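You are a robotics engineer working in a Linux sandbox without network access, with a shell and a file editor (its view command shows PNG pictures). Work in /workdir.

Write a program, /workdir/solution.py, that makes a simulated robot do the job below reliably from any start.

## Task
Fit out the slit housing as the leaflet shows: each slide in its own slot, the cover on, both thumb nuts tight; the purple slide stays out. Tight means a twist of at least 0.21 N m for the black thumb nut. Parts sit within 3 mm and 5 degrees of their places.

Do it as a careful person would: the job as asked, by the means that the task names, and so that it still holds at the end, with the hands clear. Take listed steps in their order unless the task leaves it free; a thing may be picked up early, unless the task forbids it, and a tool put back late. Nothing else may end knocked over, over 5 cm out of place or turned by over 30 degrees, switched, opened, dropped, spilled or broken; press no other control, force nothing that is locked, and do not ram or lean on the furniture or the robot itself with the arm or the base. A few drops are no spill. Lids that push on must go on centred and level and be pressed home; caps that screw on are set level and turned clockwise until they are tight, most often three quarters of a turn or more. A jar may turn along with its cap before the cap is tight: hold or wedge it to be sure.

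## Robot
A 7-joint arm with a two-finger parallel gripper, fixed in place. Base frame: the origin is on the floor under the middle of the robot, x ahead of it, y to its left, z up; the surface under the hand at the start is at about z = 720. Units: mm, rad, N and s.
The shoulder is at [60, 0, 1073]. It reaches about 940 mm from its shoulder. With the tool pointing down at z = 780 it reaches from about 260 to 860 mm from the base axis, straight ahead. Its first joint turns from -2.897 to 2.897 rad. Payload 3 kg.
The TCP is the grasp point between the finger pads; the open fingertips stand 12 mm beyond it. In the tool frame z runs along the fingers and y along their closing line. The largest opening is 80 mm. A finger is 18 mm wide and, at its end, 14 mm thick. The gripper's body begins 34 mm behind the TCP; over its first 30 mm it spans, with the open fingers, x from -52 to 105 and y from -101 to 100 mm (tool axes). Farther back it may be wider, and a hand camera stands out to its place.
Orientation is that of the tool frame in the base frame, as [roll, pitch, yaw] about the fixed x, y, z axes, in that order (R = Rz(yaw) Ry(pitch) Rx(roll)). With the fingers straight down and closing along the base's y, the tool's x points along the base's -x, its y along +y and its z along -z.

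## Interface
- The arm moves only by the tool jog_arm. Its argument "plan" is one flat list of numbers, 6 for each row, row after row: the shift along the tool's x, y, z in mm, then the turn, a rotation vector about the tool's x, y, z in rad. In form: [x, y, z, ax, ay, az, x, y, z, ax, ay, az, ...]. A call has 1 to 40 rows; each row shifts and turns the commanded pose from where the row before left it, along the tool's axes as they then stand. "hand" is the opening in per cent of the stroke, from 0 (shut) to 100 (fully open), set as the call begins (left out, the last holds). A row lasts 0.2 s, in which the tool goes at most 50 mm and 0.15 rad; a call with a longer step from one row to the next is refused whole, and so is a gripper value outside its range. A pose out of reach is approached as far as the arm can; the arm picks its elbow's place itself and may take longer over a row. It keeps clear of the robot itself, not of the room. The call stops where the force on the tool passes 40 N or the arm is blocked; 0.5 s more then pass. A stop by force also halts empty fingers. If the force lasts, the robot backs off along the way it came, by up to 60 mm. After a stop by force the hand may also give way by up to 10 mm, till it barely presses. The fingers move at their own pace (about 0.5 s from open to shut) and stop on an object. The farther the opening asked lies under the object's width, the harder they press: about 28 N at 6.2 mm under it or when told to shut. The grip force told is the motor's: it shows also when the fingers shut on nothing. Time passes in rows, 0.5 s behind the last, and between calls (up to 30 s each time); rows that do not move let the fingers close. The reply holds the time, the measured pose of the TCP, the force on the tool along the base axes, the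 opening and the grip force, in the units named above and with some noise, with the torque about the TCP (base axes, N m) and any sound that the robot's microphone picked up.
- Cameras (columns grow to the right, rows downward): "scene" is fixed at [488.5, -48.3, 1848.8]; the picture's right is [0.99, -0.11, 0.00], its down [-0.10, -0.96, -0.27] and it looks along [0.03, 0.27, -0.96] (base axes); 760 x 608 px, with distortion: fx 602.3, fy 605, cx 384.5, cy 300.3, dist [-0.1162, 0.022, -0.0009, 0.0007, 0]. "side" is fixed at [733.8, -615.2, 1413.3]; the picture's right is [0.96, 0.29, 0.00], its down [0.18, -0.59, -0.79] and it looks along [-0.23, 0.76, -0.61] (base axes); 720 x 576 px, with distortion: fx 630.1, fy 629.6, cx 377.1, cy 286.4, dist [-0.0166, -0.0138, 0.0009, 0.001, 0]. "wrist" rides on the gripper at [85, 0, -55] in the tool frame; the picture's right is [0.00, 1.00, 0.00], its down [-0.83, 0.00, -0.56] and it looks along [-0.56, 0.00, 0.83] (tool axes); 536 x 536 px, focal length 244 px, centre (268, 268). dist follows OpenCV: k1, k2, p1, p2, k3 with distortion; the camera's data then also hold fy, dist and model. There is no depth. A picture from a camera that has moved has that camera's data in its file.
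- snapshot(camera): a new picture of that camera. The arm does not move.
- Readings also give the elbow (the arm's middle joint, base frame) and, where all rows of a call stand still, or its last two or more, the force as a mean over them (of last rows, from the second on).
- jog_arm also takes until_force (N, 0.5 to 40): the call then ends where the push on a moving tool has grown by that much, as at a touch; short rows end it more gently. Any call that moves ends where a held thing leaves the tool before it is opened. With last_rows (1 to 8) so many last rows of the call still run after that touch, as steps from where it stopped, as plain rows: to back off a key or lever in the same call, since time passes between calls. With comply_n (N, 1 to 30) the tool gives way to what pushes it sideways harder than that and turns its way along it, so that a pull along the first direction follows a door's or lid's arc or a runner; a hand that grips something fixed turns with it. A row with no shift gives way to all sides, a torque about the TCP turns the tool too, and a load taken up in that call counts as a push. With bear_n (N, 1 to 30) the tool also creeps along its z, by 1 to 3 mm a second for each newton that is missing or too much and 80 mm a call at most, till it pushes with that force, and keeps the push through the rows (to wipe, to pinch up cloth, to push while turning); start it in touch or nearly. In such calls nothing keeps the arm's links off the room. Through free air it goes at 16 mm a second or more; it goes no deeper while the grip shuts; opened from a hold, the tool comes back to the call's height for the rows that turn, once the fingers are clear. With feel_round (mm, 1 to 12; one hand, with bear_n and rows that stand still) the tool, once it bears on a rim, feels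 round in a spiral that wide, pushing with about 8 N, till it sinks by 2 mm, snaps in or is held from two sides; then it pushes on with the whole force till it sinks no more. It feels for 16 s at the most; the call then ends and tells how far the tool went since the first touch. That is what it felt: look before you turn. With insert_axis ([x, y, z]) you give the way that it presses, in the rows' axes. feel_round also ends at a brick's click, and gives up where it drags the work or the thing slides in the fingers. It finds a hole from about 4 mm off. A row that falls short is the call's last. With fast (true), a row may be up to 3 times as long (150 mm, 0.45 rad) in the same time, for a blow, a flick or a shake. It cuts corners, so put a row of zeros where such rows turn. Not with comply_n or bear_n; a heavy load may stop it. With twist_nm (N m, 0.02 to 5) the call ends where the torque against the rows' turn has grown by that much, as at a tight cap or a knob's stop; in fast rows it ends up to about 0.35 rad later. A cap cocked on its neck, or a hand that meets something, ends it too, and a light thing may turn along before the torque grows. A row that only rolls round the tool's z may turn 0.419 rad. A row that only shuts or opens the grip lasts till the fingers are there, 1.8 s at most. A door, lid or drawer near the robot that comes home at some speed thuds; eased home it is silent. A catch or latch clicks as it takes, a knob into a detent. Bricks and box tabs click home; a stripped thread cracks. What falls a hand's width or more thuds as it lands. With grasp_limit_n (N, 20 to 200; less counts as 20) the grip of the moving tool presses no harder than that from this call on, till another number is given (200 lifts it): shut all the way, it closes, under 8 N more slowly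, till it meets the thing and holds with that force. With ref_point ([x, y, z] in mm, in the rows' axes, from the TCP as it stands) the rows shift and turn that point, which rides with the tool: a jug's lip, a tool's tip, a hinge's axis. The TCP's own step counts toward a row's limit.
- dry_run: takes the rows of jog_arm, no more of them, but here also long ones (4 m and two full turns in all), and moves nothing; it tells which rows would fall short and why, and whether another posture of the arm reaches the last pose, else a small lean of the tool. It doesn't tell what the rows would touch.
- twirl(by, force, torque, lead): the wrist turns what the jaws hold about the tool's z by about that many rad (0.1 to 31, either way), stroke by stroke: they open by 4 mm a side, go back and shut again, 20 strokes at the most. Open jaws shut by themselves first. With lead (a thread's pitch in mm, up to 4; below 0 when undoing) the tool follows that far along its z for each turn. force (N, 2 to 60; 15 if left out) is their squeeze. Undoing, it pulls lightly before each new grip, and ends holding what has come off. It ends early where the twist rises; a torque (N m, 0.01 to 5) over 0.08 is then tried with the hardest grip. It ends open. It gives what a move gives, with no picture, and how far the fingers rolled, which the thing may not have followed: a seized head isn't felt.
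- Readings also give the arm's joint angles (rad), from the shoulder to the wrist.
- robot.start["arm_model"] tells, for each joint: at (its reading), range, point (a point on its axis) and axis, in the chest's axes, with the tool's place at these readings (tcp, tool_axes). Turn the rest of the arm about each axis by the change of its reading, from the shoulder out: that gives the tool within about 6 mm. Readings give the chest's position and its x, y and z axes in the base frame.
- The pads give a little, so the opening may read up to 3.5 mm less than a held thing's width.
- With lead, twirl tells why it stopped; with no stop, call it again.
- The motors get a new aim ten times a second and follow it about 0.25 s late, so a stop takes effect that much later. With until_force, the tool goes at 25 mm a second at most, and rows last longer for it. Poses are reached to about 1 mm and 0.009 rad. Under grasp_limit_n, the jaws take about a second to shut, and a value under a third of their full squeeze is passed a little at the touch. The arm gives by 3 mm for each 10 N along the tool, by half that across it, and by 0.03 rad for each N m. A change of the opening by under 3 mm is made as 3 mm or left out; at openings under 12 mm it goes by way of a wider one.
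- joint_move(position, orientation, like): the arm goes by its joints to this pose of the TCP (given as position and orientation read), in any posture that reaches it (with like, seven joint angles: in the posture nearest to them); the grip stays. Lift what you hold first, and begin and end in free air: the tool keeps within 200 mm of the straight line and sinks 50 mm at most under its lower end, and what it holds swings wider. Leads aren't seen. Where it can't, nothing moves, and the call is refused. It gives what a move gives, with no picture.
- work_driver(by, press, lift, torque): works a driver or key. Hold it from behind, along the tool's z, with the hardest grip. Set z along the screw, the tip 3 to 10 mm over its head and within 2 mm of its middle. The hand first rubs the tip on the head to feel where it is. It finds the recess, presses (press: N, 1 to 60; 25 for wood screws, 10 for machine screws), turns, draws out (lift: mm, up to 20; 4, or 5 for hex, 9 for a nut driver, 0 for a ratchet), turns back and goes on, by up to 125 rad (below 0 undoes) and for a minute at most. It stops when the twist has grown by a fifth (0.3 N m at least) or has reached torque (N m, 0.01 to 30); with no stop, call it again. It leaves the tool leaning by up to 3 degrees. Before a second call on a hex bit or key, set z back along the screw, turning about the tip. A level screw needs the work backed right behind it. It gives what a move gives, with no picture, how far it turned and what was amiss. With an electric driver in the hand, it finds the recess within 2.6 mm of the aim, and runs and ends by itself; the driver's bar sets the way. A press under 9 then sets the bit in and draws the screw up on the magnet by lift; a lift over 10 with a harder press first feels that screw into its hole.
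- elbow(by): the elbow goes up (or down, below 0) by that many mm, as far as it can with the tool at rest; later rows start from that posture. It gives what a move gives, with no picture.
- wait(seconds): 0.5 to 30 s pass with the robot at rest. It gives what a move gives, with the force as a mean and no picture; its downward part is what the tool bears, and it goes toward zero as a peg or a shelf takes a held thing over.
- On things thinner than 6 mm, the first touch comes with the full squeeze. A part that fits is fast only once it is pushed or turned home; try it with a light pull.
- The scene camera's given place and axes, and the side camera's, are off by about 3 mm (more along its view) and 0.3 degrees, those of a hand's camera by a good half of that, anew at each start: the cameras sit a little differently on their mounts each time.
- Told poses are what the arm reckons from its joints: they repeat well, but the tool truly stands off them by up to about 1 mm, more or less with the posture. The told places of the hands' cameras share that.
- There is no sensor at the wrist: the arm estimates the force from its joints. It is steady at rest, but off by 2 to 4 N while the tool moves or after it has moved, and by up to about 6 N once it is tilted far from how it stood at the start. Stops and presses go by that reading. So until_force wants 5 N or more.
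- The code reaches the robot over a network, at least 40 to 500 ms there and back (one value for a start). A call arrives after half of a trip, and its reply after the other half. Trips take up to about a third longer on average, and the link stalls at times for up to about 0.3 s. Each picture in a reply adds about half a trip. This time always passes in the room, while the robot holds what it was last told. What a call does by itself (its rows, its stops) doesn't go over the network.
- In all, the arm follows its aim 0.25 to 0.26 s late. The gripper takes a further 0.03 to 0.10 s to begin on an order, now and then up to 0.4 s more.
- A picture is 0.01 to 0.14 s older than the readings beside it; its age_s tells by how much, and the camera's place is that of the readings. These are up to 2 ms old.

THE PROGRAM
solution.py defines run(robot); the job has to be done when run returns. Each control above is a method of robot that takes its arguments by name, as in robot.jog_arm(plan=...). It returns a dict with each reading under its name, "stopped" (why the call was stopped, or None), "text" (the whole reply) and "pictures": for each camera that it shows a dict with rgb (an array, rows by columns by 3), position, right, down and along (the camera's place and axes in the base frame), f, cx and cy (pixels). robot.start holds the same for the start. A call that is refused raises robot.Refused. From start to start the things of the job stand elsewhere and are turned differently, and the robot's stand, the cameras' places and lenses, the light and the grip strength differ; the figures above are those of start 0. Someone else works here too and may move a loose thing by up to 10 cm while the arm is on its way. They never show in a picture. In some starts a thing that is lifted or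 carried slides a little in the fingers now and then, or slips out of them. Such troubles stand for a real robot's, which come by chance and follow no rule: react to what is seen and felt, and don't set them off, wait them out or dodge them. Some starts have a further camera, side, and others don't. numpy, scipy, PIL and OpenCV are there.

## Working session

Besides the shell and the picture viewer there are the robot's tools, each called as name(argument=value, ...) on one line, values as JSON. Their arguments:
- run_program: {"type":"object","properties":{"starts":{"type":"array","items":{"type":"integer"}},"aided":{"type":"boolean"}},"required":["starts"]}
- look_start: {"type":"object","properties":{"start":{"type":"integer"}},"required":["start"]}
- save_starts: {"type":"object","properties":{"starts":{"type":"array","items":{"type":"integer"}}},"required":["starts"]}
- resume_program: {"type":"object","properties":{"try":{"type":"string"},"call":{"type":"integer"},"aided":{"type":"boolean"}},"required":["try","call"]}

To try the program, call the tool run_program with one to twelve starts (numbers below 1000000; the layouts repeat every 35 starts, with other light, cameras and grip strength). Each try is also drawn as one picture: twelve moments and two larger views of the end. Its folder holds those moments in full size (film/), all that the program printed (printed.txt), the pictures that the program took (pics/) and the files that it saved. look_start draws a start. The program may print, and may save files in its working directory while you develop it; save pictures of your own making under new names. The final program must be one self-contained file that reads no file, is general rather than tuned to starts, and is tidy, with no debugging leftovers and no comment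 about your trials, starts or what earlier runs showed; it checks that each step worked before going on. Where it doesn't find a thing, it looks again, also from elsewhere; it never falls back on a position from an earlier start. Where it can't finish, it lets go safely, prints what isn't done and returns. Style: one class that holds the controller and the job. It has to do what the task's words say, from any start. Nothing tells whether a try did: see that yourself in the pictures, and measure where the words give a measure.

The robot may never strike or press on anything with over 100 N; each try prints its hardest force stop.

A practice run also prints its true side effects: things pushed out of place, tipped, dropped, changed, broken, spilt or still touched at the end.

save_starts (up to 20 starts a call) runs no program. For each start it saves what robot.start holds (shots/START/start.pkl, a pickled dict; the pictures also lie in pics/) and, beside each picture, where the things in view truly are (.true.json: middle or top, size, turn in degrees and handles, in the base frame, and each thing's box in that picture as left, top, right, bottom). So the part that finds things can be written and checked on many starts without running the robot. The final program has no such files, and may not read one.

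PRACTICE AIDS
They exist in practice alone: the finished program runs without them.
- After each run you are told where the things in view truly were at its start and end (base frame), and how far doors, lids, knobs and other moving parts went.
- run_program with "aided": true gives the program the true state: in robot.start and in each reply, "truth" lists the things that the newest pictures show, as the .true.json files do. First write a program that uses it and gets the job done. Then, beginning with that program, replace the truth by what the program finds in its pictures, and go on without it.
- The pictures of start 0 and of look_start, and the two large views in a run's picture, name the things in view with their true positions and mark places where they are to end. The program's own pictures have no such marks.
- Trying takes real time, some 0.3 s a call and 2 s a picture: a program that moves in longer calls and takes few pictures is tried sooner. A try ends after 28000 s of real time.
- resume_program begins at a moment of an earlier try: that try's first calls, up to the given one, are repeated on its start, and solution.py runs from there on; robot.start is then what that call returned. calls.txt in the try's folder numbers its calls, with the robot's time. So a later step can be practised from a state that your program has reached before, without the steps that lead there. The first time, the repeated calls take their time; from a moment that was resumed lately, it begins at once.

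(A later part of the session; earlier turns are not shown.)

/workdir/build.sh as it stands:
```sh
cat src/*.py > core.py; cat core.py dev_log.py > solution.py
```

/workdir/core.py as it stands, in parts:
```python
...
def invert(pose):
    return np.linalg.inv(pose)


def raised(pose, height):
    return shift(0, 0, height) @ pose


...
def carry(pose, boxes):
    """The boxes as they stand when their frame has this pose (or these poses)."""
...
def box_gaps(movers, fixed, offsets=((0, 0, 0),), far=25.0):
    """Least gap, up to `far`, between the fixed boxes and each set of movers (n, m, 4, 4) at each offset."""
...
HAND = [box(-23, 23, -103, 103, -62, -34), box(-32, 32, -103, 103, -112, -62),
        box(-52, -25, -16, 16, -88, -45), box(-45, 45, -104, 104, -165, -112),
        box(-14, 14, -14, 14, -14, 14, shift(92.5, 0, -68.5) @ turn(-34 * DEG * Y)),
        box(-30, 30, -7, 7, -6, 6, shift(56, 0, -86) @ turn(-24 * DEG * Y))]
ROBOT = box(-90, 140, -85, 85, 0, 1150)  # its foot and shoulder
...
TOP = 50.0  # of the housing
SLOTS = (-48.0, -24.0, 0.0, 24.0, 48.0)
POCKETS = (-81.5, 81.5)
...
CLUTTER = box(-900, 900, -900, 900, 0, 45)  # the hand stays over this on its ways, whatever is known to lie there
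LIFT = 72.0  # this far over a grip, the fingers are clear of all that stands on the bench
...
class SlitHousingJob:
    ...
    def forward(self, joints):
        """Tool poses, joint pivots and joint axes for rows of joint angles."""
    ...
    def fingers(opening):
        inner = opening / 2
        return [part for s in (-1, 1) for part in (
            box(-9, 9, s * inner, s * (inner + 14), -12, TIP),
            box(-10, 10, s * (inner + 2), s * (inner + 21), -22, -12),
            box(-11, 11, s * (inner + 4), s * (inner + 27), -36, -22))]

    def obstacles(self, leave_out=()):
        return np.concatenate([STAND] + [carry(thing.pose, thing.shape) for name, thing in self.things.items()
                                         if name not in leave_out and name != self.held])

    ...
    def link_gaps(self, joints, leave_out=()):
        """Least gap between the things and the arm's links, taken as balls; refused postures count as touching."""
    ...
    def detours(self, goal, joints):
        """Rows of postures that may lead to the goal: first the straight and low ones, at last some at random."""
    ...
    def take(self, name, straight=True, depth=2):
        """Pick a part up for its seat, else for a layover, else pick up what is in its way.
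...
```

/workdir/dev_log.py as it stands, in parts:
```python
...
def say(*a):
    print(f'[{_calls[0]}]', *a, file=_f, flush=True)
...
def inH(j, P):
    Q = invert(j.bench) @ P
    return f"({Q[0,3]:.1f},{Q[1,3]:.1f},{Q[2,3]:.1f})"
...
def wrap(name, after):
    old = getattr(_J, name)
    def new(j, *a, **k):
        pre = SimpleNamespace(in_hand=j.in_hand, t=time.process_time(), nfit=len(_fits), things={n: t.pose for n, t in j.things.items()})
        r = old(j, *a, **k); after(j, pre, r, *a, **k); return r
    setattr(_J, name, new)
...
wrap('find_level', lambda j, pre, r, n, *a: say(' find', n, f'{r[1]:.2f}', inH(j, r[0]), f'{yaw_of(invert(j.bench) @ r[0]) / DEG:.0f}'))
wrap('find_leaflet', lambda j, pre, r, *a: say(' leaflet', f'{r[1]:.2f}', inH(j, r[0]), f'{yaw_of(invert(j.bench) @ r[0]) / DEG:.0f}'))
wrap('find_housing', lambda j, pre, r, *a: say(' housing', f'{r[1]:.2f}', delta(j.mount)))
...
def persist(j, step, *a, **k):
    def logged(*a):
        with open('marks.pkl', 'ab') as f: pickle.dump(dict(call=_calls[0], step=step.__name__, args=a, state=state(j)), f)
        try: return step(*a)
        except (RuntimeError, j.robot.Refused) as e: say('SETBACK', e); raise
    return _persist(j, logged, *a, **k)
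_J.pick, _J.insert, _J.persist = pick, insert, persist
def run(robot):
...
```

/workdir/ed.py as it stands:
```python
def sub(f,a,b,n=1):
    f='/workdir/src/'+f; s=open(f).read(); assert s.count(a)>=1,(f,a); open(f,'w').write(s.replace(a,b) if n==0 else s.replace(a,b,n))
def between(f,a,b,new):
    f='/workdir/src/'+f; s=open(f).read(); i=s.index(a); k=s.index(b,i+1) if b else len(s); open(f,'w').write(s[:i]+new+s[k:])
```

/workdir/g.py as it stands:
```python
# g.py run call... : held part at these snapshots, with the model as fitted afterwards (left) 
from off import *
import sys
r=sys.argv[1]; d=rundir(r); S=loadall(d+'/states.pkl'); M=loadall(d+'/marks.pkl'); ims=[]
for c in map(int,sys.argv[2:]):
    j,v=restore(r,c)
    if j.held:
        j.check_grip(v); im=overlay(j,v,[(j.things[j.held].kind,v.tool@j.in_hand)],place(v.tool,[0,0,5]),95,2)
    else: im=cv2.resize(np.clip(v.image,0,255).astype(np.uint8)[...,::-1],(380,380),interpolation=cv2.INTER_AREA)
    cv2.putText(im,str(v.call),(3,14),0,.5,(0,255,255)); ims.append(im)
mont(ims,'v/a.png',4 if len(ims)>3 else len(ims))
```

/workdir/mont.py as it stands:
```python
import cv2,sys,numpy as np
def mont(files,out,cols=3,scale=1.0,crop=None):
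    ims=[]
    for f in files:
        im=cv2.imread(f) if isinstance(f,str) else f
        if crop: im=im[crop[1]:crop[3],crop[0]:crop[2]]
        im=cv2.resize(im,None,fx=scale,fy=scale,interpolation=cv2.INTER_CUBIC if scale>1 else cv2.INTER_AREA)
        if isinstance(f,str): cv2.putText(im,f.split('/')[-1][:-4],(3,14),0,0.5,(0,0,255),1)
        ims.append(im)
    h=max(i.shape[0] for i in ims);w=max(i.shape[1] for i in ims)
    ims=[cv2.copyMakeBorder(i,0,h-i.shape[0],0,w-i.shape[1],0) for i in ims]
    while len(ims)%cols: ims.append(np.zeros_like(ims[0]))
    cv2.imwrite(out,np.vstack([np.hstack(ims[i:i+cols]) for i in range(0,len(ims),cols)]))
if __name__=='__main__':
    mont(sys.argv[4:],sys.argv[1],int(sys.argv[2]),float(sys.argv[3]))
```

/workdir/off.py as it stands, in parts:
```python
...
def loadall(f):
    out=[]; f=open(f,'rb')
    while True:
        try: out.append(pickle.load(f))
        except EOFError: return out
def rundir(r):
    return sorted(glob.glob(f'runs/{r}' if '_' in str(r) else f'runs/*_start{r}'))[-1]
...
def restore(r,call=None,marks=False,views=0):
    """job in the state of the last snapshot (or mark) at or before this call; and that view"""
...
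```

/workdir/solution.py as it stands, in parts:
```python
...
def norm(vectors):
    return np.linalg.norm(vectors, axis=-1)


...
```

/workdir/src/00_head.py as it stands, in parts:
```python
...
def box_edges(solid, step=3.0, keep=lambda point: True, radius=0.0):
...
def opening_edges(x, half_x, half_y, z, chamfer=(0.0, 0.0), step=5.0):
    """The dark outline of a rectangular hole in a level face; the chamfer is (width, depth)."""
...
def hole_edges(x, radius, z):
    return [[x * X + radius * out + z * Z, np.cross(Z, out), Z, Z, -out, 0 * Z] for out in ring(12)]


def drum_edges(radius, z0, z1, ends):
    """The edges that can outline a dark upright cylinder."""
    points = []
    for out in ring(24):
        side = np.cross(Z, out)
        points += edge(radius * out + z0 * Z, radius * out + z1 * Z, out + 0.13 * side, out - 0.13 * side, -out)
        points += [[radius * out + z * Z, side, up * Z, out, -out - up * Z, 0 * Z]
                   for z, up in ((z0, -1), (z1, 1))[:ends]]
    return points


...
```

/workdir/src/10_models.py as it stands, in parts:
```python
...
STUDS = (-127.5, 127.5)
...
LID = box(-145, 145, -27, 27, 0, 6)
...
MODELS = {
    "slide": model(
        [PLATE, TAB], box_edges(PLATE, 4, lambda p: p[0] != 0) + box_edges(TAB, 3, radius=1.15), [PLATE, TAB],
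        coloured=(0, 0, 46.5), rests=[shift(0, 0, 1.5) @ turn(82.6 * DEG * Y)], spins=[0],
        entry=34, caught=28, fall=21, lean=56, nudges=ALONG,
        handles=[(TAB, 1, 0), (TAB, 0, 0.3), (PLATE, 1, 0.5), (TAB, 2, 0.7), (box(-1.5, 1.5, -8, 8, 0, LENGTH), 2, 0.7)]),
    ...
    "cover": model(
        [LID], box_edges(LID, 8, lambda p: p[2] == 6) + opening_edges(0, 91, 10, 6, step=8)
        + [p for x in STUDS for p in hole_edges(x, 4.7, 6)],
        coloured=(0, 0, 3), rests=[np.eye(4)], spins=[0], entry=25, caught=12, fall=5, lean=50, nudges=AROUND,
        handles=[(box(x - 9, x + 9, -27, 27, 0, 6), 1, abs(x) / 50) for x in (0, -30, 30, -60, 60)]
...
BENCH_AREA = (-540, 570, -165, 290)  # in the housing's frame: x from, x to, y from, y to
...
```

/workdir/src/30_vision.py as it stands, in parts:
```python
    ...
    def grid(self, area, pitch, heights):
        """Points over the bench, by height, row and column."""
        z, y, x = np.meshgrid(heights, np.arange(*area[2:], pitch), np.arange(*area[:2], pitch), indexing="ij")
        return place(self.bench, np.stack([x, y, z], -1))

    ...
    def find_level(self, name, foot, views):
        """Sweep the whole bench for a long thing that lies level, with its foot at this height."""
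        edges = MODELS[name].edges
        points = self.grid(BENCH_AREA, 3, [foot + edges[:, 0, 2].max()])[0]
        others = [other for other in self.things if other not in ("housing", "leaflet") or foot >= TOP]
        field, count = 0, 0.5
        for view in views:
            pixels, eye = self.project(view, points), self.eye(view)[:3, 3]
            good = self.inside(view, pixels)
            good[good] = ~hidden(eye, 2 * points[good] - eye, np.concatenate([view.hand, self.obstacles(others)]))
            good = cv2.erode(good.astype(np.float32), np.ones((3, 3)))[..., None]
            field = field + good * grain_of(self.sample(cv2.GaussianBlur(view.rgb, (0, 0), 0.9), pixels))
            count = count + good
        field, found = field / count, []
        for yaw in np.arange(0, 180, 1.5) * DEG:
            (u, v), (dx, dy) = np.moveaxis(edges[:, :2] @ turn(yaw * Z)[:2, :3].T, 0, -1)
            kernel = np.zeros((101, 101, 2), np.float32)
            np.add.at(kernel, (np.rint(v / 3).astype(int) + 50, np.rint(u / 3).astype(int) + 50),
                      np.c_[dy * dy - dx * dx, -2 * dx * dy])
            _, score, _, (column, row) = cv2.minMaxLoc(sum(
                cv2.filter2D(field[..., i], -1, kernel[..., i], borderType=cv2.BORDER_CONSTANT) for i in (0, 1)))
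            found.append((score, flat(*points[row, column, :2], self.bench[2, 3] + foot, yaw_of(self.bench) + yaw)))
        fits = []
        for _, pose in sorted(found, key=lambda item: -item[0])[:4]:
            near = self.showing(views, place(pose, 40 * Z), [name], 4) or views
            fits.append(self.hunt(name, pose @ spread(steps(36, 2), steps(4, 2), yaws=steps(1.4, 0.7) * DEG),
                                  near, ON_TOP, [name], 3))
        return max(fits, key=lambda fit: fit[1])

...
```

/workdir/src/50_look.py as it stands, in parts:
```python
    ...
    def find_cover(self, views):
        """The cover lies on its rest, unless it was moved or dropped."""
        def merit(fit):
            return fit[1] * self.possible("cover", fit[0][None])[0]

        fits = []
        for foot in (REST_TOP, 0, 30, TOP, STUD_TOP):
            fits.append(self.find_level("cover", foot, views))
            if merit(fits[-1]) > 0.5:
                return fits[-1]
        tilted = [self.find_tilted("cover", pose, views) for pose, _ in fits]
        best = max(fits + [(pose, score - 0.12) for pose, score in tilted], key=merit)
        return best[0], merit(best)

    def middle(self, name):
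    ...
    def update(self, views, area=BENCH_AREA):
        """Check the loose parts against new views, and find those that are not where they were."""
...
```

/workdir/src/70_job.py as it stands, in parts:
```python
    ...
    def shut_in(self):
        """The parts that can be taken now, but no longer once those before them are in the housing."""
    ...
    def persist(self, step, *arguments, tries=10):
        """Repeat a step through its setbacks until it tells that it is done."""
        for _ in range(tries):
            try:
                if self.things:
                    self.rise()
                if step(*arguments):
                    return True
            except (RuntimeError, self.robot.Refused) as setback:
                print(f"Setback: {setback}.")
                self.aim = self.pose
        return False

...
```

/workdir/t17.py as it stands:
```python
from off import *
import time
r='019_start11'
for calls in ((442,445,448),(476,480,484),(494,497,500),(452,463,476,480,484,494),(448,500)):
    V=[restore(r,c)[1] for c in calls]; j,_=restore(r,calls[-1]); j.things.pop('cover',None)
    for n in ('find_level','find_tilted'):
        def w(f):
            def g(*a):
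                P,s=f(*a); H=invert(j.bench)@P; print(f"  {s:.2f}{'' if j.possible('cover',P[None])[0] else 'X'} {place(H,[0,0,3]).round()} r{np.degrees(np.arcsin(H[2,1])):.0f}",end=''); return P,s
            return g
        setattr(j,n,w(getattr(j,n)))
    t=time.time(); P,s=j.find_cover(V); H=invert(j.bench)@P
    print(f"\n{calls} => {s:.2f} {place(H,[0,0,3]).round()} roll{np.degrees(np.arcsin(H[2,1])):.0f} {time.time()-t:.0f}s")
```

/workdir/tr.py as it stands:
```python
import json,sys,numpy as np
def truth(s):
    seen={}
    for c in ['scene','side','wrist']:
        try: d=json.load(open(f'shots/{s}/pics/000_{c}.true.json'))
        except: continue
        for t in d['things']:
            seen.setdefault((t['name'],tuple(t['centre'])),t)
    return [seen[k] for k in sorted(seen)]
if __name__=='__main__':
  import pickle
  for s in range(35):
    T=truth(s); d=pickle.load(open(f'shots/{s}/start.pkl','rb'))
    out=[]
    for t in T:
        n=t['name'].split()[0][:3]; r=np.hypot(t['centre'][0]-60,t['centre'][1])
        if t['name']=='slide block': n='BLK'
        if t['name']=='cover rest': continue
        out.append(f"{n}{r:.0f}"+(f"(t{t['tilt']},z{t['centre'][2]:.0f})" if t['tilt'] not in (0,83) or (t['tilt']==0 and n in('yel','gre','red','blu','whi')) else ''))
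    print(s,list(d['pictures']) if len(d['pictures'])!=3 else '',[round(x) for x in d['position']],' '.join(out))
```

```bash
cd /workdir && python3 - <<'E'
from ed import *
sub('10_models.py','''        [LID], box_edges(LID, 8, lambda p: p[2] == 6) + opening_edges(0, 91, 10, 6, step=8)
        + [p for x in STUDS for p in hole_edges(x, 4.7, 6)],
''','''        [LID], box_edges(LID, 8, lambda p: p[2] != 3)
        + on_both_faces(opening_edges(0, 91, 10, 6, step=8) + [p for x in STUDS for p in hole_edges(x, 4.7, 6)], 6),
''')
sub('00_head.py','''def drum_edges(''','''def on_both_faces(points, thickness):
    """The edges of a plate's top, and their like on its underside."""
    return points + [[point * (1, 1, -1) + thickness * Z, *np.array(rest) * (1, 1, -1)] for point, *rest in points]


def drum_edges(''')
sub('30_vision.py','''        edges = MODELS[name].edges
        points = self.grid(BENCH_AREA, 3, [foot + edges[:, 0, 2].max()])[0]
''','''        heights = MODELS[name].edges[:, 0, 2]
        edges = MODELS[name].edges[heights > heights.max() - 2]
        points = self.grid(BENCH_AREA, 3, [foot + heights.max()])[0]
''')
E
sh build.sh; export OMP_NUM_THREADS=1 OPENBLAS_NUM_THREADS=1; python3 t17.py; grep -h "find cover\|SITS cove\|confirm cove" runs/019*/dev.txt | head -30
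```

```text
  0.31X [219. -34.  17.] r0  0.32X [230. -39.   3.] r0  0.36 [210. -45.  33.] r0  0.39 [-27. -42.  53.] r-0  0.39 [181. -49.  73.] r0  0.73 [227. -48.  22.] r-46  0.65 [209. -45.  39.] r-22  0.58 [212. -47.  37.] r-23  0.49 [-145.  -72.   48.] r-57  0.60 [209. -45.  39.] r-21
(442, 445, 448) => 0.61 [227. -48.  22.] roll-46 5s
  0.22 [227. -43.  17.] r0  0.27X [230. -31.   3.] r0  0.25 [217. -35.  33.] r0  0.39 [ 43. -34.  53.] r-0  0.24 [86. 37. 73.] r-0  0.68 [228. -48.  21.] r-45  0.68 [228. -48.  21.] r-45  0.68 [228. -48.  21.] r-45  0.55 [ -9. -43.  43.] r72  0.34 [70. 60. 45.] r-64
(476, 480, 484) => 0.56 [228. -48.  21.] roll-45 7s
  0.33 [226. -46.  17.] r0  0.37X [226. -18.   3.] r0  0.28 [218. -44.  33.] r0  0.40 [210. -58.  53.] r0  0.36 [19. -3. 73.] r-0  0.71 [227. -48.  22.] r-44  0.71 [227. -48.  22.] r-44  0.71 [227. -48.  22.] r-44  0.71 [227. -48.  22.] r-44  0.36 [27. 29. 63.] r-70
(494, 497, 500) => 0.59 [227. -48.  22.] roll-44 7s
  0.27X [220. -20.  17.] r0  0.28X [229. -31.   3.] r0  0.29 [217. -35.  33.] r0  0.32 [-7. 57. 53.] r-0  0.28 [27. 57. 73.] r-0  0.69 [227. -47.  21.] r-45  0.69 [227. -47.  21.] r-45  0.69 [227. -47.  21.] r-45  0.42 [43. 88. 44.] r-75  0.42 [42. 88. 44.] r-75
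(452, 463, 476, 480, 484, 494) => 0.57 [227. -47.  21.] roll-45 9s
  0.10X [-198.  -53.   17.] r0  0.20X [-279.  -28.    3.] r0  0.16 [-266.  -65.   33.] r-0  0.23 [ -1. -58.  53.] r-0  0.33 [12. 49. 73.] r-0  0.45 [-173.  -66.   39.] r57  0.47X [-366.  -50.   29.] r-55  0.48 [-373.  -68.   46.] r-55  0.44 [ -6. -45.  35.] r85  0.36X [ 4. 79. 31.] r-73
(448, 500) => 0.36 [-373.  -68.   46.] roll-55 5s
[32]  find cover 0.83 (382.3,39.3,14.0) 76
[31]  find cover 0.88 (333.0,19.4,14.0) 98
[419]  confirm cove 0.52/0.70 moved 5.4 [ 0.9 -5.2 -0. ]
[422]  confirm cove 0.68/0.70 moved 0.4 [-0.1  0.4 -0. ]
[448]  find cover 0.22 (-16.1,-64.6,14.0) -180
[448]  find cover 0.70 (-15.6,-21.9,0.0) -0
[458]  find cover 0.39 (-18.4,72.6,14.0) -180
[458]  find cover 0.29 (228.6,-42.6,-0.0) 103
[458]  find cover 0.31 (-23.2,67.5,30.0) -180
[458]  find cover 0.31 (1.3,61.3,50.0) -180
[458]  find cover 0.25 (-18.9,-4.3,70.0) 0
[470]  find cover 0.23 (-9.4,57.4,14.0) -0
[470]  find cover 0.29 (239.2,-77.1,-0.0) 104
[470]  find cover 0.34 (6.8,58.2,30.0) 180
[470]  find cover 0.30 (0.9,57.3,50.0) 180
[470]  find cover 0.28 (-10.2,59.3,70.0) 1
[484]  find cover 0.26 (229.0,-48.2,14.0) 103
[484]  find cover 0.26 (234.5,-52.4,-0.0) 104
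[484]  find cover 0.23 (220.5,-44.3,30.0) 104
[484]  find cover 0.36 (59.7,-34.2,50.0) 0
[484]  find cover 0.28 (53.2,36.0,70.0) 1
[500]  find cover 0.25 (226.2,-46.4,14.0) 103
[500]  find cover 0.56 (-43.6,-22.5,0.0) 0
[511]  find cover 0.40 (32.2,72.5,14.0) 0
[511]  find cover 0.74 (-20.3,-22.5,0.0) -0
[522]  find cover 0.34 (20.0,72.3,14.0) -180
[522]  find cover 0.67 (-42.5,-22.6,0.0) -0
[533]  find cover 0.37 (15.2,72.4,14.0) 0
[533]  find cover 0.75 (-24.4,-22.5,0.0) -0
[544]  find cover 0.36 (-10.6,72.4,14.0) -180
```

```bash
cd /workdir && python3 - <<'E'
from ed import *
sub('50_look.py','''        return best[0], merit(best)
''','''        return best[0], merit(best) * (merit(best) > 0.42)
''')
sub('70_job.py','''            except (RuntimeError, self.robot.Refused) as setback:''','''            except Exception as setback:  # whatever went wrong, the hand must not be left in the work''')
s=open('dev_log.py').read()
s=s.replace("        except (RuntimeError, j.robot.Refused) as e: say('SETBACK', e); raise\n","        except (RuntimeError, j.robot.Refused) as e: say('SETBACK', e); raise\n        except Exception as e: say('SETBACK BUG', repr(e)); say(traceback.format_exc()); raise\n")
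s=s.replace("wrap('find_leaflet'","wrap('find_tilted', lambda j, pre, r, n, *a: say(' tilted', n, f'{r[1]:.2f}', inH(j, r[0])))\nwrap('find_leaflet'")
open('dev_log.py','w').write(s)
E
sh build.sh; cat > t18.py <<'E'
from off import *
import sys,time
for r in sys.argv[1:]:
    j,_=restore(r,None,marks=True); V=j.views; S=loadall(rundir(r)+'/states.pkl'); j.__dict__.update([s for s in S if 'leaflet' in s['tag']][0]['state'])
    T=j.things.pop('cover'); P,s=j.find_cover(V); t=time.time()
    j.things['cover']=T
    j.places={"first cassette": (POCKETS[0], 0, 16), "second cassette": (POCKETS[1], 0, 16),
              **{name: (x, 0, 16) for name, x in zip(('yellow','green','red','blue','white'), SLOTS)}, "cover": (0, 0, TOP),
              "first nut": (STUDS[0], 0, TOP + 6), "second nut": (STUDS[1], 0, TOP + 6)}
    print(r,'%.2f'%s,(P-T.pose)[:3,3],j.shut_in(),'%.0fs'%(time.time()-t))
E
export OMP_NUM_THREADS=1 OPENBLAS_NUM_THREADS=1; python3 t18.py 022_start4 022_start8 022_start10 022_start1 019_start11
```

```text
022_start4 0.78 [ 0.01 -0.02  0.  ] [] 3s
022_start8 0.76 [0.06 0.02 0.  ] [] 6s
022_start10 0.82 [ 0.02 -0.02  0.  ] [] 4s
022_start1 0.78 [ 0.04 -0.03  0.  ] [] 1s
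019_start11 0.80 [0.02 0.01 0.  ] [] 3s
```

run_program(starts=[4,8,10,1])

```text
start 4: the program ran to its end; ended at 408 s after 235 calls; force stops 0; side effects: none; picture: runs/023_start4/film.png
truly, at the start (base frame, mm): yellow attenuator slide middle [318.0, 607.0, 728.0], turned -135.0 degrees; green nickel filter slide middle [315.0, 802.0, 725.0], turned -59.0 degrees; red divergence slit slide middle [33.0, 722.0, 725.0], turned 109.0 degrees; blue beam mask slide middle [222.0, 780.0, 725.0], turned 124.0 degrees; white scatter slit slide middle [219.0, 528.0, 728.0], turned 10.0 degrees; brass foil cassette middle [159.0, 566.0, 749.0], turned 173.0 degrees; brass foil cassette middle [274.0, 680.0, 749.0], turned 11.0 degrees; slotted cover middle [682.0, 303.0, 737.0], turned 41.0 degrees; black thumb nut middle [502.0, 423.0, 733.0], turned 57.0 degrees; black thumb nut middle [405.0, 343.0, 733.0], turned 3.0 degrees; leaflet middle [529.0, 586.0, 853.0], turned -45.0 degrees; cover rest middle [682.0, 303.0, 727.0], turned -49.0 degrees
truly, at the end (base frame, mm): yellow attenuator slide middle [337.0, 504.0, 766.0], turned 135.0 degrees; green nickel filter slide middle [313.0, 810.0, 725.0], turned -23.0 degrees; red divergence slit slide middle [33.0, 722.0, 725.0], turned 109.0 degrees; blue beam mask slide middle [222.0, 780.0, 725.0], turned 124.0 degrees; white scatter slit slide middle [219.0, 528.0, 728.0], turned 10.0 degrees; brass foil cassette middle [314.0, 528.0, 766.0], turned -45.0 degrees; brass foil cassette middle [429.0, 413.0, 766.0], turned 135.0 degrees; slotted cover middle [682.0, 303.0, 737.0], turned 41.0 degrees; black thumb nut middle [502.0, 423.0, 733.0], turned 57.0 degrees; black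 thumb nut middle [405.0, 343.0, 733.0], turned 3.0 degrees; leaflet middle [529.0, 586.0, 853.0], turned -45.0 degrees; purple pinhole slide middle [126.0, 715.0, 759.0], turned -44.0 degrees; slide block middle [138.0, 704.0, 736.0], turned -44.0 degrees
Setback: the fingers missed the green.
Setback: there is no free way for the arm.
Setback: there is no free way for the arm.
Setback: there is no free way for the arm.
Setback: there is no free way for the arm.
Setback: there is no free way for the arm.
Setback: there is no free way for the arm.
Setback: there is no free way for the arm.
Setback: there is no free way for the arm.
Setback: there is no free way for the arm.
Not done: green, red, blue, white, cover, first nut, second nut.

start 8: the program ran to its end; ended at 1471 s after 634 calls; force stops 0; side effects: none; picture: runs/023_start8/film.png
truly, at the start (base frame, mm): yellow attenuator slide middle [182.0, 533.0, 728.0], turned 94.0 degrees; green nickel filter slide middle [193.0, 475.0, 725.0], turned 5.0 degrees; red divergence slit slide middle [308.0, 663.0, 729.0], turned -143.0 degrees; blue beam mask slide middle [-37.0, 776.0, 725.0], turned 43.0 degrees; white scatter slit slide middle [293.0, 534.0, 727.0], turned 90.0 degrees; brass foil cassette middle [-71.0, 692.0, 749.0], turned -160.0 degrees; brass foil cassette middle [17.0, 692.0, 749.0], turned -93.0 degrees; slotted cover middle [594.0, 644.0, 737.0], turned 104.0 degrees; black thumb nut middle [406.0, 517.0, 733.0], turned -62.0 degrees; black thumb nut middle [439.0, 629.0, 733.0], turned -160.0 degrees; cover rest middle [594.0, 644.0, 727.0], turned 14.0 degrees; leaflet middle [260.0, 789.0, 853.0], turned 0.0 degrees
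truly, at the end (base frame, mm): yellow attenuator slide middle [182.0, 595.0, 766.0], turned 180.0 degrees; green nickel filter slide middle [206.0, 595.0, 766.0], turned -180.0 degrees; red divergence slit slide middle [230.0, 595.0, 766.0], turned 180.0 degrees; blue beam mask slide middle [255.0, 595.0, 766.0], turned 180.0 degrees; white scatter slit slide middle [278.0, 595.0, 766.0], turned -180.0 degrees; brass foil cassette middle [149.0, 595.0, 766.0], turned -180.0 degrees; brass foil cassette middle [311.0, 595.0, 766.0], turned 0.0 degrees; slotted cover middle [229.0, 595.0, 773.0], turned -180.0 degrees; black thumb nut middle [358.0, 595.0, 789.0], turned 72.0 degrees; black thumb nut middle [102.0, 595.0, 789.0], turned -165.0 degrees; leaflet middle [259.0, 796.0, 853.0], turned 1.0 degrees; purple pinhole slide middle [-91.0, 595.0, 759.0], turned 0.0 degrees; slide block middle [-75.0, 595.0, 736.0], turned 0.0 degrees
Setback: it found no way there; nothing moved.
Setback: a move was stopped: the arm was blocked (arm near the robot's body); the commanded pose is now the measured one.
The slit housing is fitted out.

start 10: the program ran to its end; ended at 1268 s after 563 calls; force stops 0; side effects: none; picture: runs/023_start10/film.png
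truly, at the start (base frame, mm): yellow attenuator slide middle [337.0, 669.0, 725.0], turned -59.0 degrees; green nickel filter slide middle [538.0, 624.0, 725.0], turned 2.0 degrees; red divergence slit slide middle [402.0, 586.0, 725.0], turned -139.0 degrees; blue beam mask slide middle [240.0, 637.0, 725.0], turned -88.0 degrees; white scatter slit slide middle [449.0, 453.0, 728.0], turned -16.0 degrees; brass foil cassette middle [188.0, 546.0, 749.0], turned 48.0 degrees; brass foil cassette middle [307.0, 383.0, 749.0], turned -7.0 degrees; slotted cover middle [846.0, 51.0, 737.0], turned 31.0 degrees; black thumb nut middle [410.0, 318.0, 733.0], turned -148.0 degrees; black thumb nut middle [469.0, 285.0, 733.0], turned -67.0 degrees; purple pinhole slide middle [321.0, 520.0, 759.0], turned -45.0 degrees
truly, at the end (base frame, mm): yellow attenuator slide middle [513.0, 327.0, 766.0], turned 135.0 degrees; green nickel filter slide middle [531.0, 311.0, 766.0], turned -45.0 degrees; red divergence slit slide middle [548.0, 294.0, 766.0], turned 135.0 degrees; blue beam mask slide middle [565.0, 277.0, 766.0], turned 135.0 degrees; white scatter slit slide middle [582.0, 260.0, 766.0], turned 135.0 degrees; brass foil cassette middle [605.0, 236.0, 766.0], turned 135.0 degrees; brass foil cassette middle [491.0, 351.0, 766.0], turned -45.0 degrees; slotted cover middle [548.0, 293.0, 773.0], turned 135.0 degrees; black thumb nut middle [457.0, 384.0, 789.0], turned -79.0 degrees; black thumb nut middle [639.0, 203.0, 789.0], turned -116.0 degrees; leaflet middle [706.0, 409.0, 853.0], turned -45.0 degrees; purple pinhole slide middle [321.0, 520.0, 759.0], turned -45.0 degrees; slide block middle [332.0, 509.0, 736.0], turned -45.0 degrees
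The slit housing is fitted out.

start 1: the program ran to its end; ended at 1416 s after 620 calls; force stops 0; side effects: none; picture: runs/023_start1/film.png
truly, at the start (base frame, mm): yellow attenuator slide middle [275.0, 544.0, 725.0], turned -71.0 degrees; green nickel filter slide middle [190.0, 380.0, 725.0], turned 61.0 degrees; red divergence slit slide middle [429.0, 329.0, 757.0], turned -123.0 degrees; blue beam mask slide middle [282.0, 297.0, 725.0], turned 84.0 degrees; white scatter slit slide middle [334.0, 512.0, 725.0], turned -33.0 degrees; brass foil cassette middle [142.0, 628.0, 749.0], turned 143.0 degrees; brass foil cassette middle [398.0, 578.0, 749.0], turned 66.0 degrees; slotted cover middle [737.0, 119.0, 737.0], turned 50.0 degrees; black thumb nut middle [501.0, 283.0, 733.0], turned -168.0 degrees; black thumb nut middle [764.0, 23.0, 733.0], turned 55.0 degrees; leaflet middle [600.0, 374.0, 853.0], turned -45.0 degrees
truly, at the end (base frame, mm): yellow attenuator slide middle [408.0, 292.0, 766.0], turned 135.0 degrees; green nickel filter slide middle [426.0, 275.0, 766.0], turned 135.0 degrees; red divergence slit slide middle [442.0, 258.0, 766.0], turned 135.0 degrees; blue beam mask slide middle [459.0, 241.0, 766.0], turned 135.0 degrees; white scatter slit slide middle [476.0, 224.0, 766.0], turned 135.0 degrees; brass foil cassette middle [499.0, 201.0, 766.0], turned 135.0 degrees; brass foil cassette middle [385.0, 316.0, 766.0], turned 135.0 degrees; slotted cover middle [441.0, 259.0, 773.0], turned -45.0 degrees; black thumb nut middle [351.0, 349.0, 789.0], turned -136.0 degrees; black thumb nut middle [532.0, 168.0, 789.0], turned 43.0 degrees; leaflet middle [600.0, 374.0, 853.0], turned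 -45.0 degrees; purple pinhole slide middle [215.0, 485.0, 759.0], turned -45.0 degrees; slide block middle [226.0, 474.0, 736.0], turned -45.0 degrees; cover rest middle [737.0, 119.0, 727.0], turned -40.0 degrees
The slit housing is fitted out.
```

```bash
cd /workdir && python3 s.py 023; tail -32 runs/023_start4/dev.txt | cut -c1-200; grep -B3 -A3 "SETBACK" runs/023_start8/dev.txt | cut -c1-200
```

```text
023_start1 fcas:w12> scas:w12> yell:w16L7v yell:w16L28>e gree:w16L2v gree:w16L28>e red:w16L2>fxxxxxx blue:w24L7v blue:w16L48>f whit:w16L2v whit:w16L33>e cove:w54> fnut:w27> t19 t17 t2s r t1s R snut:w27> t21 t17 t0s r t4[the arm has no room for] R END 10 cpu 77s clock 1416s
023_start4 fcas:w12> scas:w16> yell:w24L2v yell:w16L28>e gree:w16L16S40 [184 fingers missed green] find:gree=0.00@201 gree:w16L18S16 [231 there is no free way for arm] gree:w16L18S16 [231 there is no free way for arm] gree:w16L18S16 [231 there is no free way for arm] gree:w16L18S16 [231 there is no free way for arm] gree:w16L18S16 [231 there is no free way for arm] gree:w16L18S16 [231 there is no free way for arm] gree:w16L18S16 [231 there is no free way for arm] gree:w16L18S16 [231 there is no free way for arm] gree:w16L18S16 [231 there is no free way for arm] END 3 cpu 197s clock 408s
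023_start8 fcas:w12> scas:w16> yell:w24L2v yell:w16L28>e gree:w16L2v gree:w16L48>f red:w16L3S36v red:w16L43>f blue:w16L12v blue:w16L48 [318 REFUSED joint_move it found no way there; nothin] [318 it found no way there; nothing moved] blue:w16L38 [320 a move was stopped: arm was blocked (arm near ro] blue:w16L38>f whit:w24L1v whit:w16L43>f cove:w54L35>fxx fnut:w27> t17 t17 t3s R snut:w27> t19 t17 t5 r t5 R END 10 cpu 111s clock 1471s
023_start10 fcas:w12> scas:w12> yell:w16L28>e gree:w16L37S24v gree:w16L4v gree:w16L48>f red:w16L2v red:w16L53>f blue:w16L28>e whit:w24L9v whit:w16L43>f cove:w54> fnut:w27> t19 t17 t5 r t5 R snut:w27> t19 t19 t5 R END 10 cpu 81s clock 1267s
[184] SETBACK the fingers missed the green
[201]  find gree 0.00 
[201]  looked round (-258.2,191.7,7.5)
[230]  find gree 0.64 (-308.3,188.4,1.9) t85
[230]  layover gree (215.2,-45.0,1.5) 3s
[230] PICK gree (-265.1,201.2,21.6) w16 o30 lean18 cost3.5 slant16
[231] SETBACK there is no free way for the arm
[231]  layover gree (215.2,-45.0,1.5) 3s
[231] PICK gree (-265.1,201.2,21.6) w16 o30 lean18 cost3.5 slant16
[231] SETBACK there is no free way for the arm
[231]  layover gree (215.2,-45.0,1.5) 3s
[231] PICK gree (-265.1,201.2,21.6) w16 o30 lean18 cost3.5 slant16
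[231] SETBACK there is no free way for the arm
[231]  layover gree (215.2,-45.0,1.5) 3s
[231] PICK gree (-265.1,201.2,21.6) w16 o30 lean18 cost3.5 slant16
[231] SETBACK there is no free way for the arm
[231]  layover gree (215.2,-45.0,1.5) 3s
[231] PICK gree (-265.1,201.2,21.6) w16 o30 lean18 cost3.5 slant16
[231] SETBACK there is no free way for the arm
[231]  layover gree (215.2,-45.0,1.5) 3s
[231] PICK gree (-265.1,201.2,21.6) w16 o30 lean18 cost3.5 slant16
[231] SETBACK there is no free way for the arm
[231]  layover gree (215.2,-45.0,1.5) 3s
[231] PICK gree (-265.1,201.2,21.6) w16 o30 lean18 cost3.5 slant16
[231] SETBACK there is no free way for the arm
[231]  layover gree (215.2,-45.0,1.5) 3s
[231] PICK gree (-265.1,201.2,21.6) w16 o30 lean18 cost3.5 slant16
[231] SETBACK there is no free way for the arm
[231]  layover gree (215.2,-45.0,1.5) 3s
[231] PICK gree (-265.1,201.2,21.6) w16 o30 lean18 cost3.5 slant16
[231] SETBACK there is no free way for the arm
[235] END 3 cpu 197s clock 408s
[315]  laid down {'blue': ('(-335.2,-90.0,1.5)', np.True_)}
[315] PICK blue (-385.8,-90.0,18.3) w16 o30 lean48 cost1.0 slant0
[318] REFUSED joint_move it found no way there; nothing moved
[318] SETBACK it found no way there; nothing moved
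[318] PICK blue (-385.8,-90.0,18.3) w16 o30 lean38 cost0.8 slant0
[320]   stop travel pick the arm was blocked (arm near the robot's body) 808.4 -0.31
[320] SETBACK a move was stopped: the arm was blocked (arm near the robot's body); the commanded pose is now the measured one
[320] PICK blue (-385.8,-90.0,18.3) w16 o30 lean38 cost0.8 slant0
[325]  confirm blue 0.73/0.73 moved 0.8 [0.7 0.1 0. ]
[334]   grip 0.66/0.66 (-0.1,-0.0,-0.1|0.0,-0.0,-0.0) 
```

```bash
cd /workdir && grep -n "" runs/023_start4/dev.txt | sed -n '38,52p' | cut -c1-200; sed -n '178,186p' runs/023_start4/calls.txt | cut -c1-250; grep -A26 "PICK red" runs/023_start1/dev.txt | cut -c1-160; grep "no room" runs/023_start1/dev.txt; python3 g.py 023_start4 177 195 222 230
```

```text
38:[109]   housing 0.77/0.77 (-0.4,-0.6,-0.3|-0.0,-0.0,0.1)
39:[109]  SITS scas 0.67/0.67 -0.1
40:[109]  layover yell (215.2,-45.0,1.5) 4s
41:[109] PICK yell (-149.9,68.4,21.7) w24 o38 lean2 cost2.0 slant0
42:[113]  confirm yell 0.66/0.67 moved 1.8 [ 1.1  0.9 -0. ]
43:[122]   grip 0.42/0.64 (-1.9,0.0,-0.3|-0.0,1.9,0.0) 
44:[131]   grip 0.69/0.73 (-0.4,0.1,0.1|-0.0,0.1,-0.0) 
45:[133]   stop feel lay_down r 12: touch 742.3 0.01
46:[135]  laid down {'yell': ('(215.2,-45.0,1.5)', np.True_)}
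47:[135] PICK yell (265.8,-45.0,18.3) w16 o30 lean28 cost1.5 slant0
48:[139]  confirm yell 0.66/0.66 moved 1.6 [ 1.5 -0.5 -0. ]
49:[148]   grip 0.68/0.70 (0.1,0.1,0.1|0.0,-0.0,0.0) 
50:[148] INSERT yell lean55 cam+0.8 h4 cost0.4
51:[155]   housing 0.62/0.62 (0.1,0.1,-0.1|0.0,0.0,0.0)
52:[155]   grip 0.59/0.65 (-0.3,-0.0,-0.4|0.0,0.0,-0.0) 
178 293.8 s jog_arm
179 294.8 s jog_arm
180 295.6 s jog_arm
181 296.4 s jog_arm
182 298.6 s jog_arm
183 300.1 s jog_arm
184 301.7 s jog_arm
185 305.1 s jog_arm
186 307.2 s joint_move
[217] PICK red (-58.1,37.0,65.9) w16 o30 lean2 cost0.3 slant0
[222]  confirm red 0.72/0.72 moved 1.0 [-0.8  0.5 -0. ]
[231]   grip 0.73/0.80 (-0.3,0.1,-0.1|-0.0,-0.1,-0.0) 
[231] INSERT red lean15 cam+0.3 h0 cost0.1
[235]   housing 0.60/0.60 (-0.0,0.2,-0.2|0.0,-0.0,-0.0)
[235]   grip 0.74/0.79 (-0.3,-0.1,-0.1|0.0,-0.1,0.0) 
[240]   caught True (0.6,-0.3,0.3|-0.4,-0.2,-0.2)
[241]   grip 0.63/0.74 (-0.6,0.1,1.1|-0.0,-6.7,-0.0) 
[241]   caught False (-6.6,-0.4,-0.8|-0.4,6.5,-0.3)
[243]   grip 0.47/0.82 (-3.2,0.1,1.0|-0.0,9.9,-0.0) 
[249]   stop feel insert r 9: touch 828.5 0.0
[249]   caught False (-3.2,-0.8,31.0|-0.1,-0.5,-0.2)
[251]   grip 0.68/0.80 (2.5,-0.0,-0.7|0.0,-3.2,0.0) 
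[257]   stop feel insert r 8: touch 828.5 0.08
[257]   caught False (2.9,0.8,32.3|0.1,-0.1,-0.4)
[259]   grip 0.77/0.78 (0.0,-0.0,-0.2|0.0,0.0,-0.0) 
[265]   stop feel insert r 8: touch 828.4 0.03
[265]   caught False (-4.2,-0.0,32.5|0.1,-0.0,0.2)
[267]   grip 0.80/0.80 (0.0,0.1,0.0|-0.0,-0.0,-0.0) 
[273]   stop feel insert r 8: touch 828.5 0.01
[273]   caught False (4.1,0.1,32.5|0.0,0.5,0.2)
[275]   grip 0.80/0.81 (-0.0,-0.0,-0.1|-0.0,0.1,-0.0) 
[281]   stop feel insert r 8: touch 828.0 0.01
[281]   caught False (-0.5,-2.2,32.1|-0.1,0.4,0.2)
[283]   grip 0.79/0.81 (-0.0,-0.1,-0.0|0.0,-0.1,0.0) 
[289]   stop feel insert r 16: touch 818.5 -0.03
[289]   caught True (-0.2,0.4,22.6|-0.6,0.1,-0.2)
[595]   twirl 5.0 4.259 9 803.2 26.7 the arm has no room for the strokes
```

View /workdir/v/a.png

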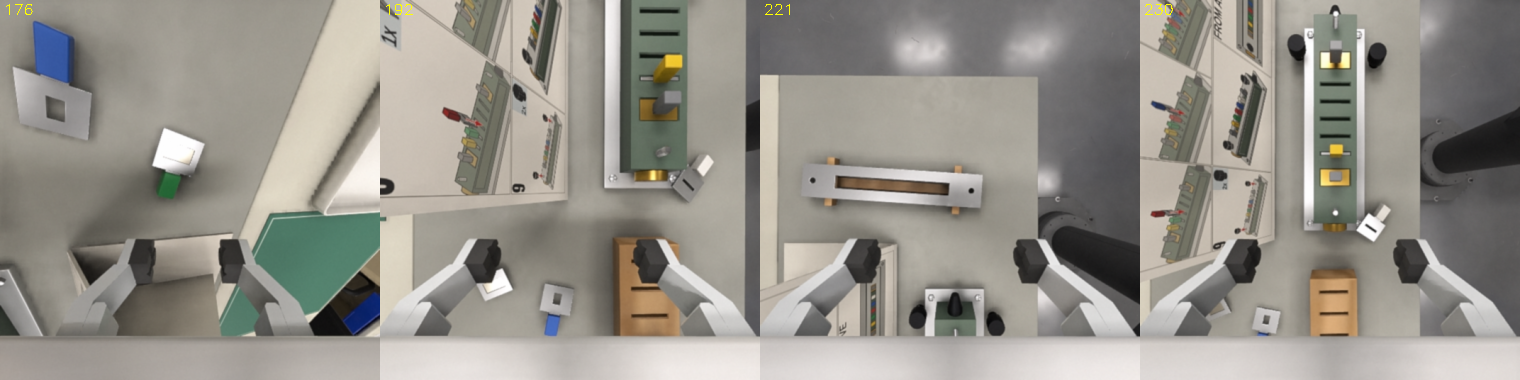

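```bash
cd /workdir && cat > t19.py <<'E'
from off import *
import time
j,_=restore('023_start4',231,marks=True)
j.seek=lambda n:None; got=[]; j.pick=lambda n,g: got.append(g) or True
j.take('green'); g=got[0]; goal=raised(g.at@g.tool,LIFT); j.width=g.opening
print(j.joints,g.joints,(invert(j.bench)@goal).round(2),(invert(j.bench)@j.pose).round(2))
solids=HAND+j.fingers(j.width); fixed=np.concatenate([j.obstacles(),carry(j.bench,[CLUTTER]),[ROBOT]])
for k,st in enumerate(j.detours(goal,g.joints)):
    way=np.vstack([j.joints,st,g.joints]); fine=np.vstack([np.linspace(a,b,12) for a,b in zip(way,way[1:])])
    a=box_gaps(carry(j.forward(fine)[0],solids),fixed)[:,0]; b=j.link_gaps(fine)
    if k%9==0 and k<100: print(k,abs(np.diff(way,axis=0)).max().round(1),a.argmin(),len(a),a.min().round(),a[-1].round(1),'|',b.argmin(),b.min().round(),b[-1].round(1))
pickle.dump((goal,g.joints),open('v/goal.pkl','wb'))
E
export OMP_NUM_THREADS=1 OPENBLAS_NUM_THREADS=1; python3 t19.py
```

```text
[ 1.33  0.56  0.02  1.67 -0.52  1.3  -0.76] [ 1.2   1.2   0.07  0.92  0.    0.72 -1.55] [[   0.91    0.37   -0.19 -265.05]
 [   0.41   -0.88    0.25  201.2 ]
 [  -0.08   -0.3    -0.95   93.57]
 [   0.      0.      0.      1.  ]] [[   0.83   -0.      0.56 -139.17]
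 [  -0.     -1.     -0.      9.51]
 [   0.56    0.     -0.83  197.09]
 [   0.      0.      0.      1.  ]]
0 0.4 20 24 -24.0 4.1 | 23 52.0 51.6
9 0.4 20 24 -23.0 4.1 | 23 52.0 51.6
18 0.5 21 24 -21.0 4.1 | 23 52.0 51.6
27 0.4 41 48 -26.0 4.1 | 47 52.0 51.6
36 0.6 41 48 -26.0 4.1 | 47 52.0 51.6
45 0.5 20 24 -24.0 4.1 | 23 52.0 51.6
54 0.6 43 48 -23.0 4.1 | 47 52.0 51.6
63 0.7 21 24 -22.0 4.1 | 23 52.0 51.6
72 0.6 44 48 -23.0 4.1 | 47 52.0 51.6
81 0.8 22 24 -15.0 4.1 | 23 52.0 51.6
90 0.6 44 48 -21.0 4.1 | 47 52.0 51.6
99 0.5 33 48 -15.0 4.1 | 47 52.0 51.6
```

```bash
cd /workdir && grep -h "resists\|twirl\|SITS .nut" runs/023_start{1,8,10}/dev.txt | cut -c1-130
```

```text
[482]  SITS fnut 0.33/0.67 6.9
[491]   twirl 31.0 18.85 7 797.0 43.4 None
[496]   twirl 20.8 16.755 6 797.8 41.9 None
[501]   twirl 5.0 2.374 4 799.7 41.7 the twist at the wrist rose to the torque asked for
[506]   resists False -0.01
[512]   twirl 5.0 1.047 4 800.5 42.1 the twist at the wrist rose to the torque asked for
[519]   stop resists new r 39: the torque grew by the amount asked 800.7 0.05
[520]   resists True 0.08
[530]  SITS fnut 0.70/0.70 -0.6
[560]  SITS snut 0.31/0.66 7.0
[572]   twirl 31.0 20.944 7 796.4 43.8 None
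[577]   twirl 19.1 16.755 6 797.6 43.5 None
[582]   twirl 5.0 0.035 2 801.4 42.8 the twist at the wrist rose to the torque asked for
[589]   resists False 0.17
[595]   twirl 5.0 4.259 9 803.2 26.7 the arm has no room for the strokes
[603]   stop resists new r 3: the torque grew by the amount asked 800.0 -0.05
[604]   resists True 0.27
[617]  SITS snut 0.69/0.69 -0.1
[512]  SITS fnut 0.40/0.65 6.5
[521]   twirl 31.0 17.104 6 796.3 44.0 None
[526]   twirl 20.7 16.755 6 794.5 44.0 None
[531]   twirl 5.0 3.334 3 799.0 43.1 the twist at the wrist rose to the torque asked for
[538]   stop resists new r 9: the torque grew by the amount asked 800.2 -0.17
[539]   resists True -0.12
[549]  SITS fnut 0.66/0.66 -1.0
[582]  SITS snut 0.22/0.67 6.8
[591]   twirl 31.0 19.199 7 794.8 43.1 None
[596]   twirl 20.2 16.581 6 794.9 41.9 None
[601]   twirl 5.0 4.992 4 799.1 41.9 None
[608]   resists False 0.02
[614]   twirl 5.0 4.992 4 799.9 41.5 None
[621]   stop resists new r 16: the torque grew by the amount asked 800.0 0.0
[622]   resists True 0.04
[631]  SITS snut 0.67/0.67 -0.9
[440]  SITS fnut 0.14/0.57 7.0
[449]   twirl 31.0 18.85 7 797.8 42.0 None
[454]   twirl 21.2 16.755 6 798.5 41.7 None
[459]   twirl 5.0 4.992 4 801.8 41.9 None
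[466]   resists False 0.05
[472]   twirl 5.0 4.992 6 801.4 42.0 None
[479]   stop resists new r 3: the torque grew by the amount asked 802.4 0.04
[480]   resists True 0.26
[489]  SITS fnut 0.69/0.69 -0.2
[524]  SITS snut 0.28/0.66 7.0
[533]   twirl 31.0 19.199 7 797.4 42.0 None
[538]   twirl 20.8 19.408 9 798.0 42.0 None
[543]   twirl 5.0 4.992 3 803.1 42.8 None
[550]   stop resists new r 4: the torque grew by the amount asked 801.7 -0.1
[551]   resists True 0.3
[560]  SITS snut 0.68/0.68 -0.4
```

```bash
cd /workdir && cat > exp.py <<'E'
import numpy as np
def run(robot):
    def show(tag, r):
        r2 = robot.snapshot(camera="wrist")
        nuts = [t for t in r2.get("truth", []) if "nut" in t["name"]]
        t = min(nuts, key=lambda t: np.linalg.norm(np.array(t["centre"]) - r["position"])) if nuts else None
        print(tag, "yaw %.1f" % np.degrees(r["orientation"][2]), "tq", r["wrist_torque"], "F", r["ft_force"], "w", r["width"], r["gripper_force"], r["stopped"], t and (t["yaw"], t["centre"][2]))
    show("start", robot.wait(seconds=0.5))
    for i in range(10):
        show("step", robot.jog_arm(plan=[0, 0, 0, 0, 0, 0.02] * 5))
    show("wait", robot.wait(seconds=2))
    show("open", robot.jog_arm(plan=[0] * 18, hand=52))
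E
cp exp.py solution.py
```

```text
(no output)
```

resume_program(try="023_start8", call=539, aided=true)

```text
start 8: the program ran to its end; ended at 1149 s after 26 calls; force stops 0; side effects: none; picture: runs/024_start8/film.png
truly, at the start (base frame, mm): yellow attenuator slide middle [182.0, 533.0, 728.0], turned 94.0 degrees; green nickel filter slide middle [193.0, 475.0, 725.0], turned 5.0 degrees; red divergence slit slide middle [308.0, 663.0, 729.0], turned -143.0 degrees; blue beam mask slide middle [-37.0, 776.0, 725.0], turned 43.0 degrees; white scatter slit slide middle [293.0, 534.0, 727.0], turned 90.0 degrees; brass foil cassette middle [-71.0, 692.0, 749.0], turned -160.0 degrees; brass foil cassette middle [17.0, 692.0, 749.0], turned -93.0 degrees; slotted cover middle [594.0, 644.0, 737.0], turned 104.0 degrees; black thumb nut middle [406.0, 517.0, 733.0], turned -62.0 degrees; black thumb nut middle [439.0, 629.0, 733.0], turned -160.0 degrees; cover rest middle [594.0, 644.0, 727.0], turned 14.0 degrees; leaflet middle [260.0, 789.0, 853.0], turned 0.0 degrees
truly, at the end (base frame, mm): yellow attenuator slide middle [182.0, 595.0, 766.0], turned 180.0 degrees; green nickel filter slide middle [206.0, 595.0, 766.0], turned -180.0 degrees; red divergence slit slide middle [230.0, 595.0, 766.0], turned 180.0 degrees; blue beam mask slide middle [254.0, 595.0, 766.0], turned 180.0 degrees; white scatter slit slide middle [278.0, 594.0, 766.0], turned 180.0 degrees; brass foil cassette middle [149.0, 595.0, 766.0], turned -180.0 degrees; brass foil cassette middle [311.0, 595.0, 766.0], turned 0.0 degrees; slotted cover middle [229.0, 595.0, 773.0], turned 180.0 degrees; black thumb nut middle [406.0, 517.0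, 733.0], turned -62.0 degrees; black thumb nut middle [102.0, 595.0, 789.0], turned -170.0 degrees; slide block middle [-75.0, 595.0, 736.0], turned 0.0 degrees; purple pinhole slide middle [-91.0, 595.0, 759.0], turned 0.0 degrees; leaflet middle [259.0, 796.0, 853.0], turned 1.0 degrees
start yaw -167.5 tq [0.07, -0.06, -0.17] F [1.0, -1.0, 1.0] w 42.2 0.0 None (-170.0, 789.0)
step yaw -173.3 tq [0.08, -0.16, -0.2] F [0.1, -0.3, 0.8] w 42.2 0.0 None (-170.0, 789.0)
step yaw -178.9 tq [-0.13, -0.11, -0.21] F [0.2, 0.9, 1.1] w 42.2 0.1 None (-170.0, 789.0)
step yaw 175.5 tq [0.03, -0.07, -0.07] F [-0.2, -1.1, 0.6] w 42.2 0.0 None (-170.0, 789.0)
step yaw 169.8 tq [0.12, 0.01, -0.1] F [1.1, -0.9, -0.1] w 42.2 0.0 None (-170.0, 789.0)
step yaw 163.9 tq [0.0, 0.06, -0.15] F [0.9, -0.3, 0.2] w 42.2 0.0 None (-170.0, 789.0)
step yaw 158.2 tq [0.04, 0.16, -0.12] F [1.4, 0.1, -0.5] w 42.2 0.2 None (-170.0, 789.0)
step yaw 152.6 tq [0.13, 0.19, -0.2] F [1.6, -0.1, -0.9] w 42.2 0.1 None (-170.0, 789.0)
step yaw 146.9 tq [0.0, 0.12, -0.13] F [1.8, -0.4, -0.7] w 42.2 0.1 None (-170.0, 789.0)
step yaw 141.0 tq [-0.09, 0.11, -0.17] F [1.5, 0.7, -2.1] w 42.2 0.1 None (-170.0, 789.0)
step yaw 135.1 tq [0.11, 0.17, -0.19] F [1.4, -2.0, -2.6] w 42.2 0.1 None (-170.0, 789.0)
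wait yaw 135.2 tq [0.11, 0.15, -0.2] F [1.3, -2.0, -2.6] w 42.2 0.1 None (-170.0, 789.0)
open yaw 135.2 tq [0.11, 0.15, -0.2] F [1.3, -2.0, -2.6] w 42.2 0.1 None (-170.0, 789.0)
```

```bash
cd /workdir && sed -n '530,541p' runs/023_start8/calls.txt; sed -i 's/range(10)/range(8)/' exp.py; cp exp.py solution.py
```

```text
530 1105.3 s twirl
531 1107.1 s jog_arm
532 1108.1 s jog_arm
533 1109.1 s jog_arm
534 1110.1 s jog_arm
535 1111.9 s jog_arm
536 1113.9 s jog_arm
537 1117.9 s jog_arm
538 1121.3 s jog_arm
539 1122.9 s jog_arm
540 1124.6 s jog_arm
541 1126.3 s joint_move
```

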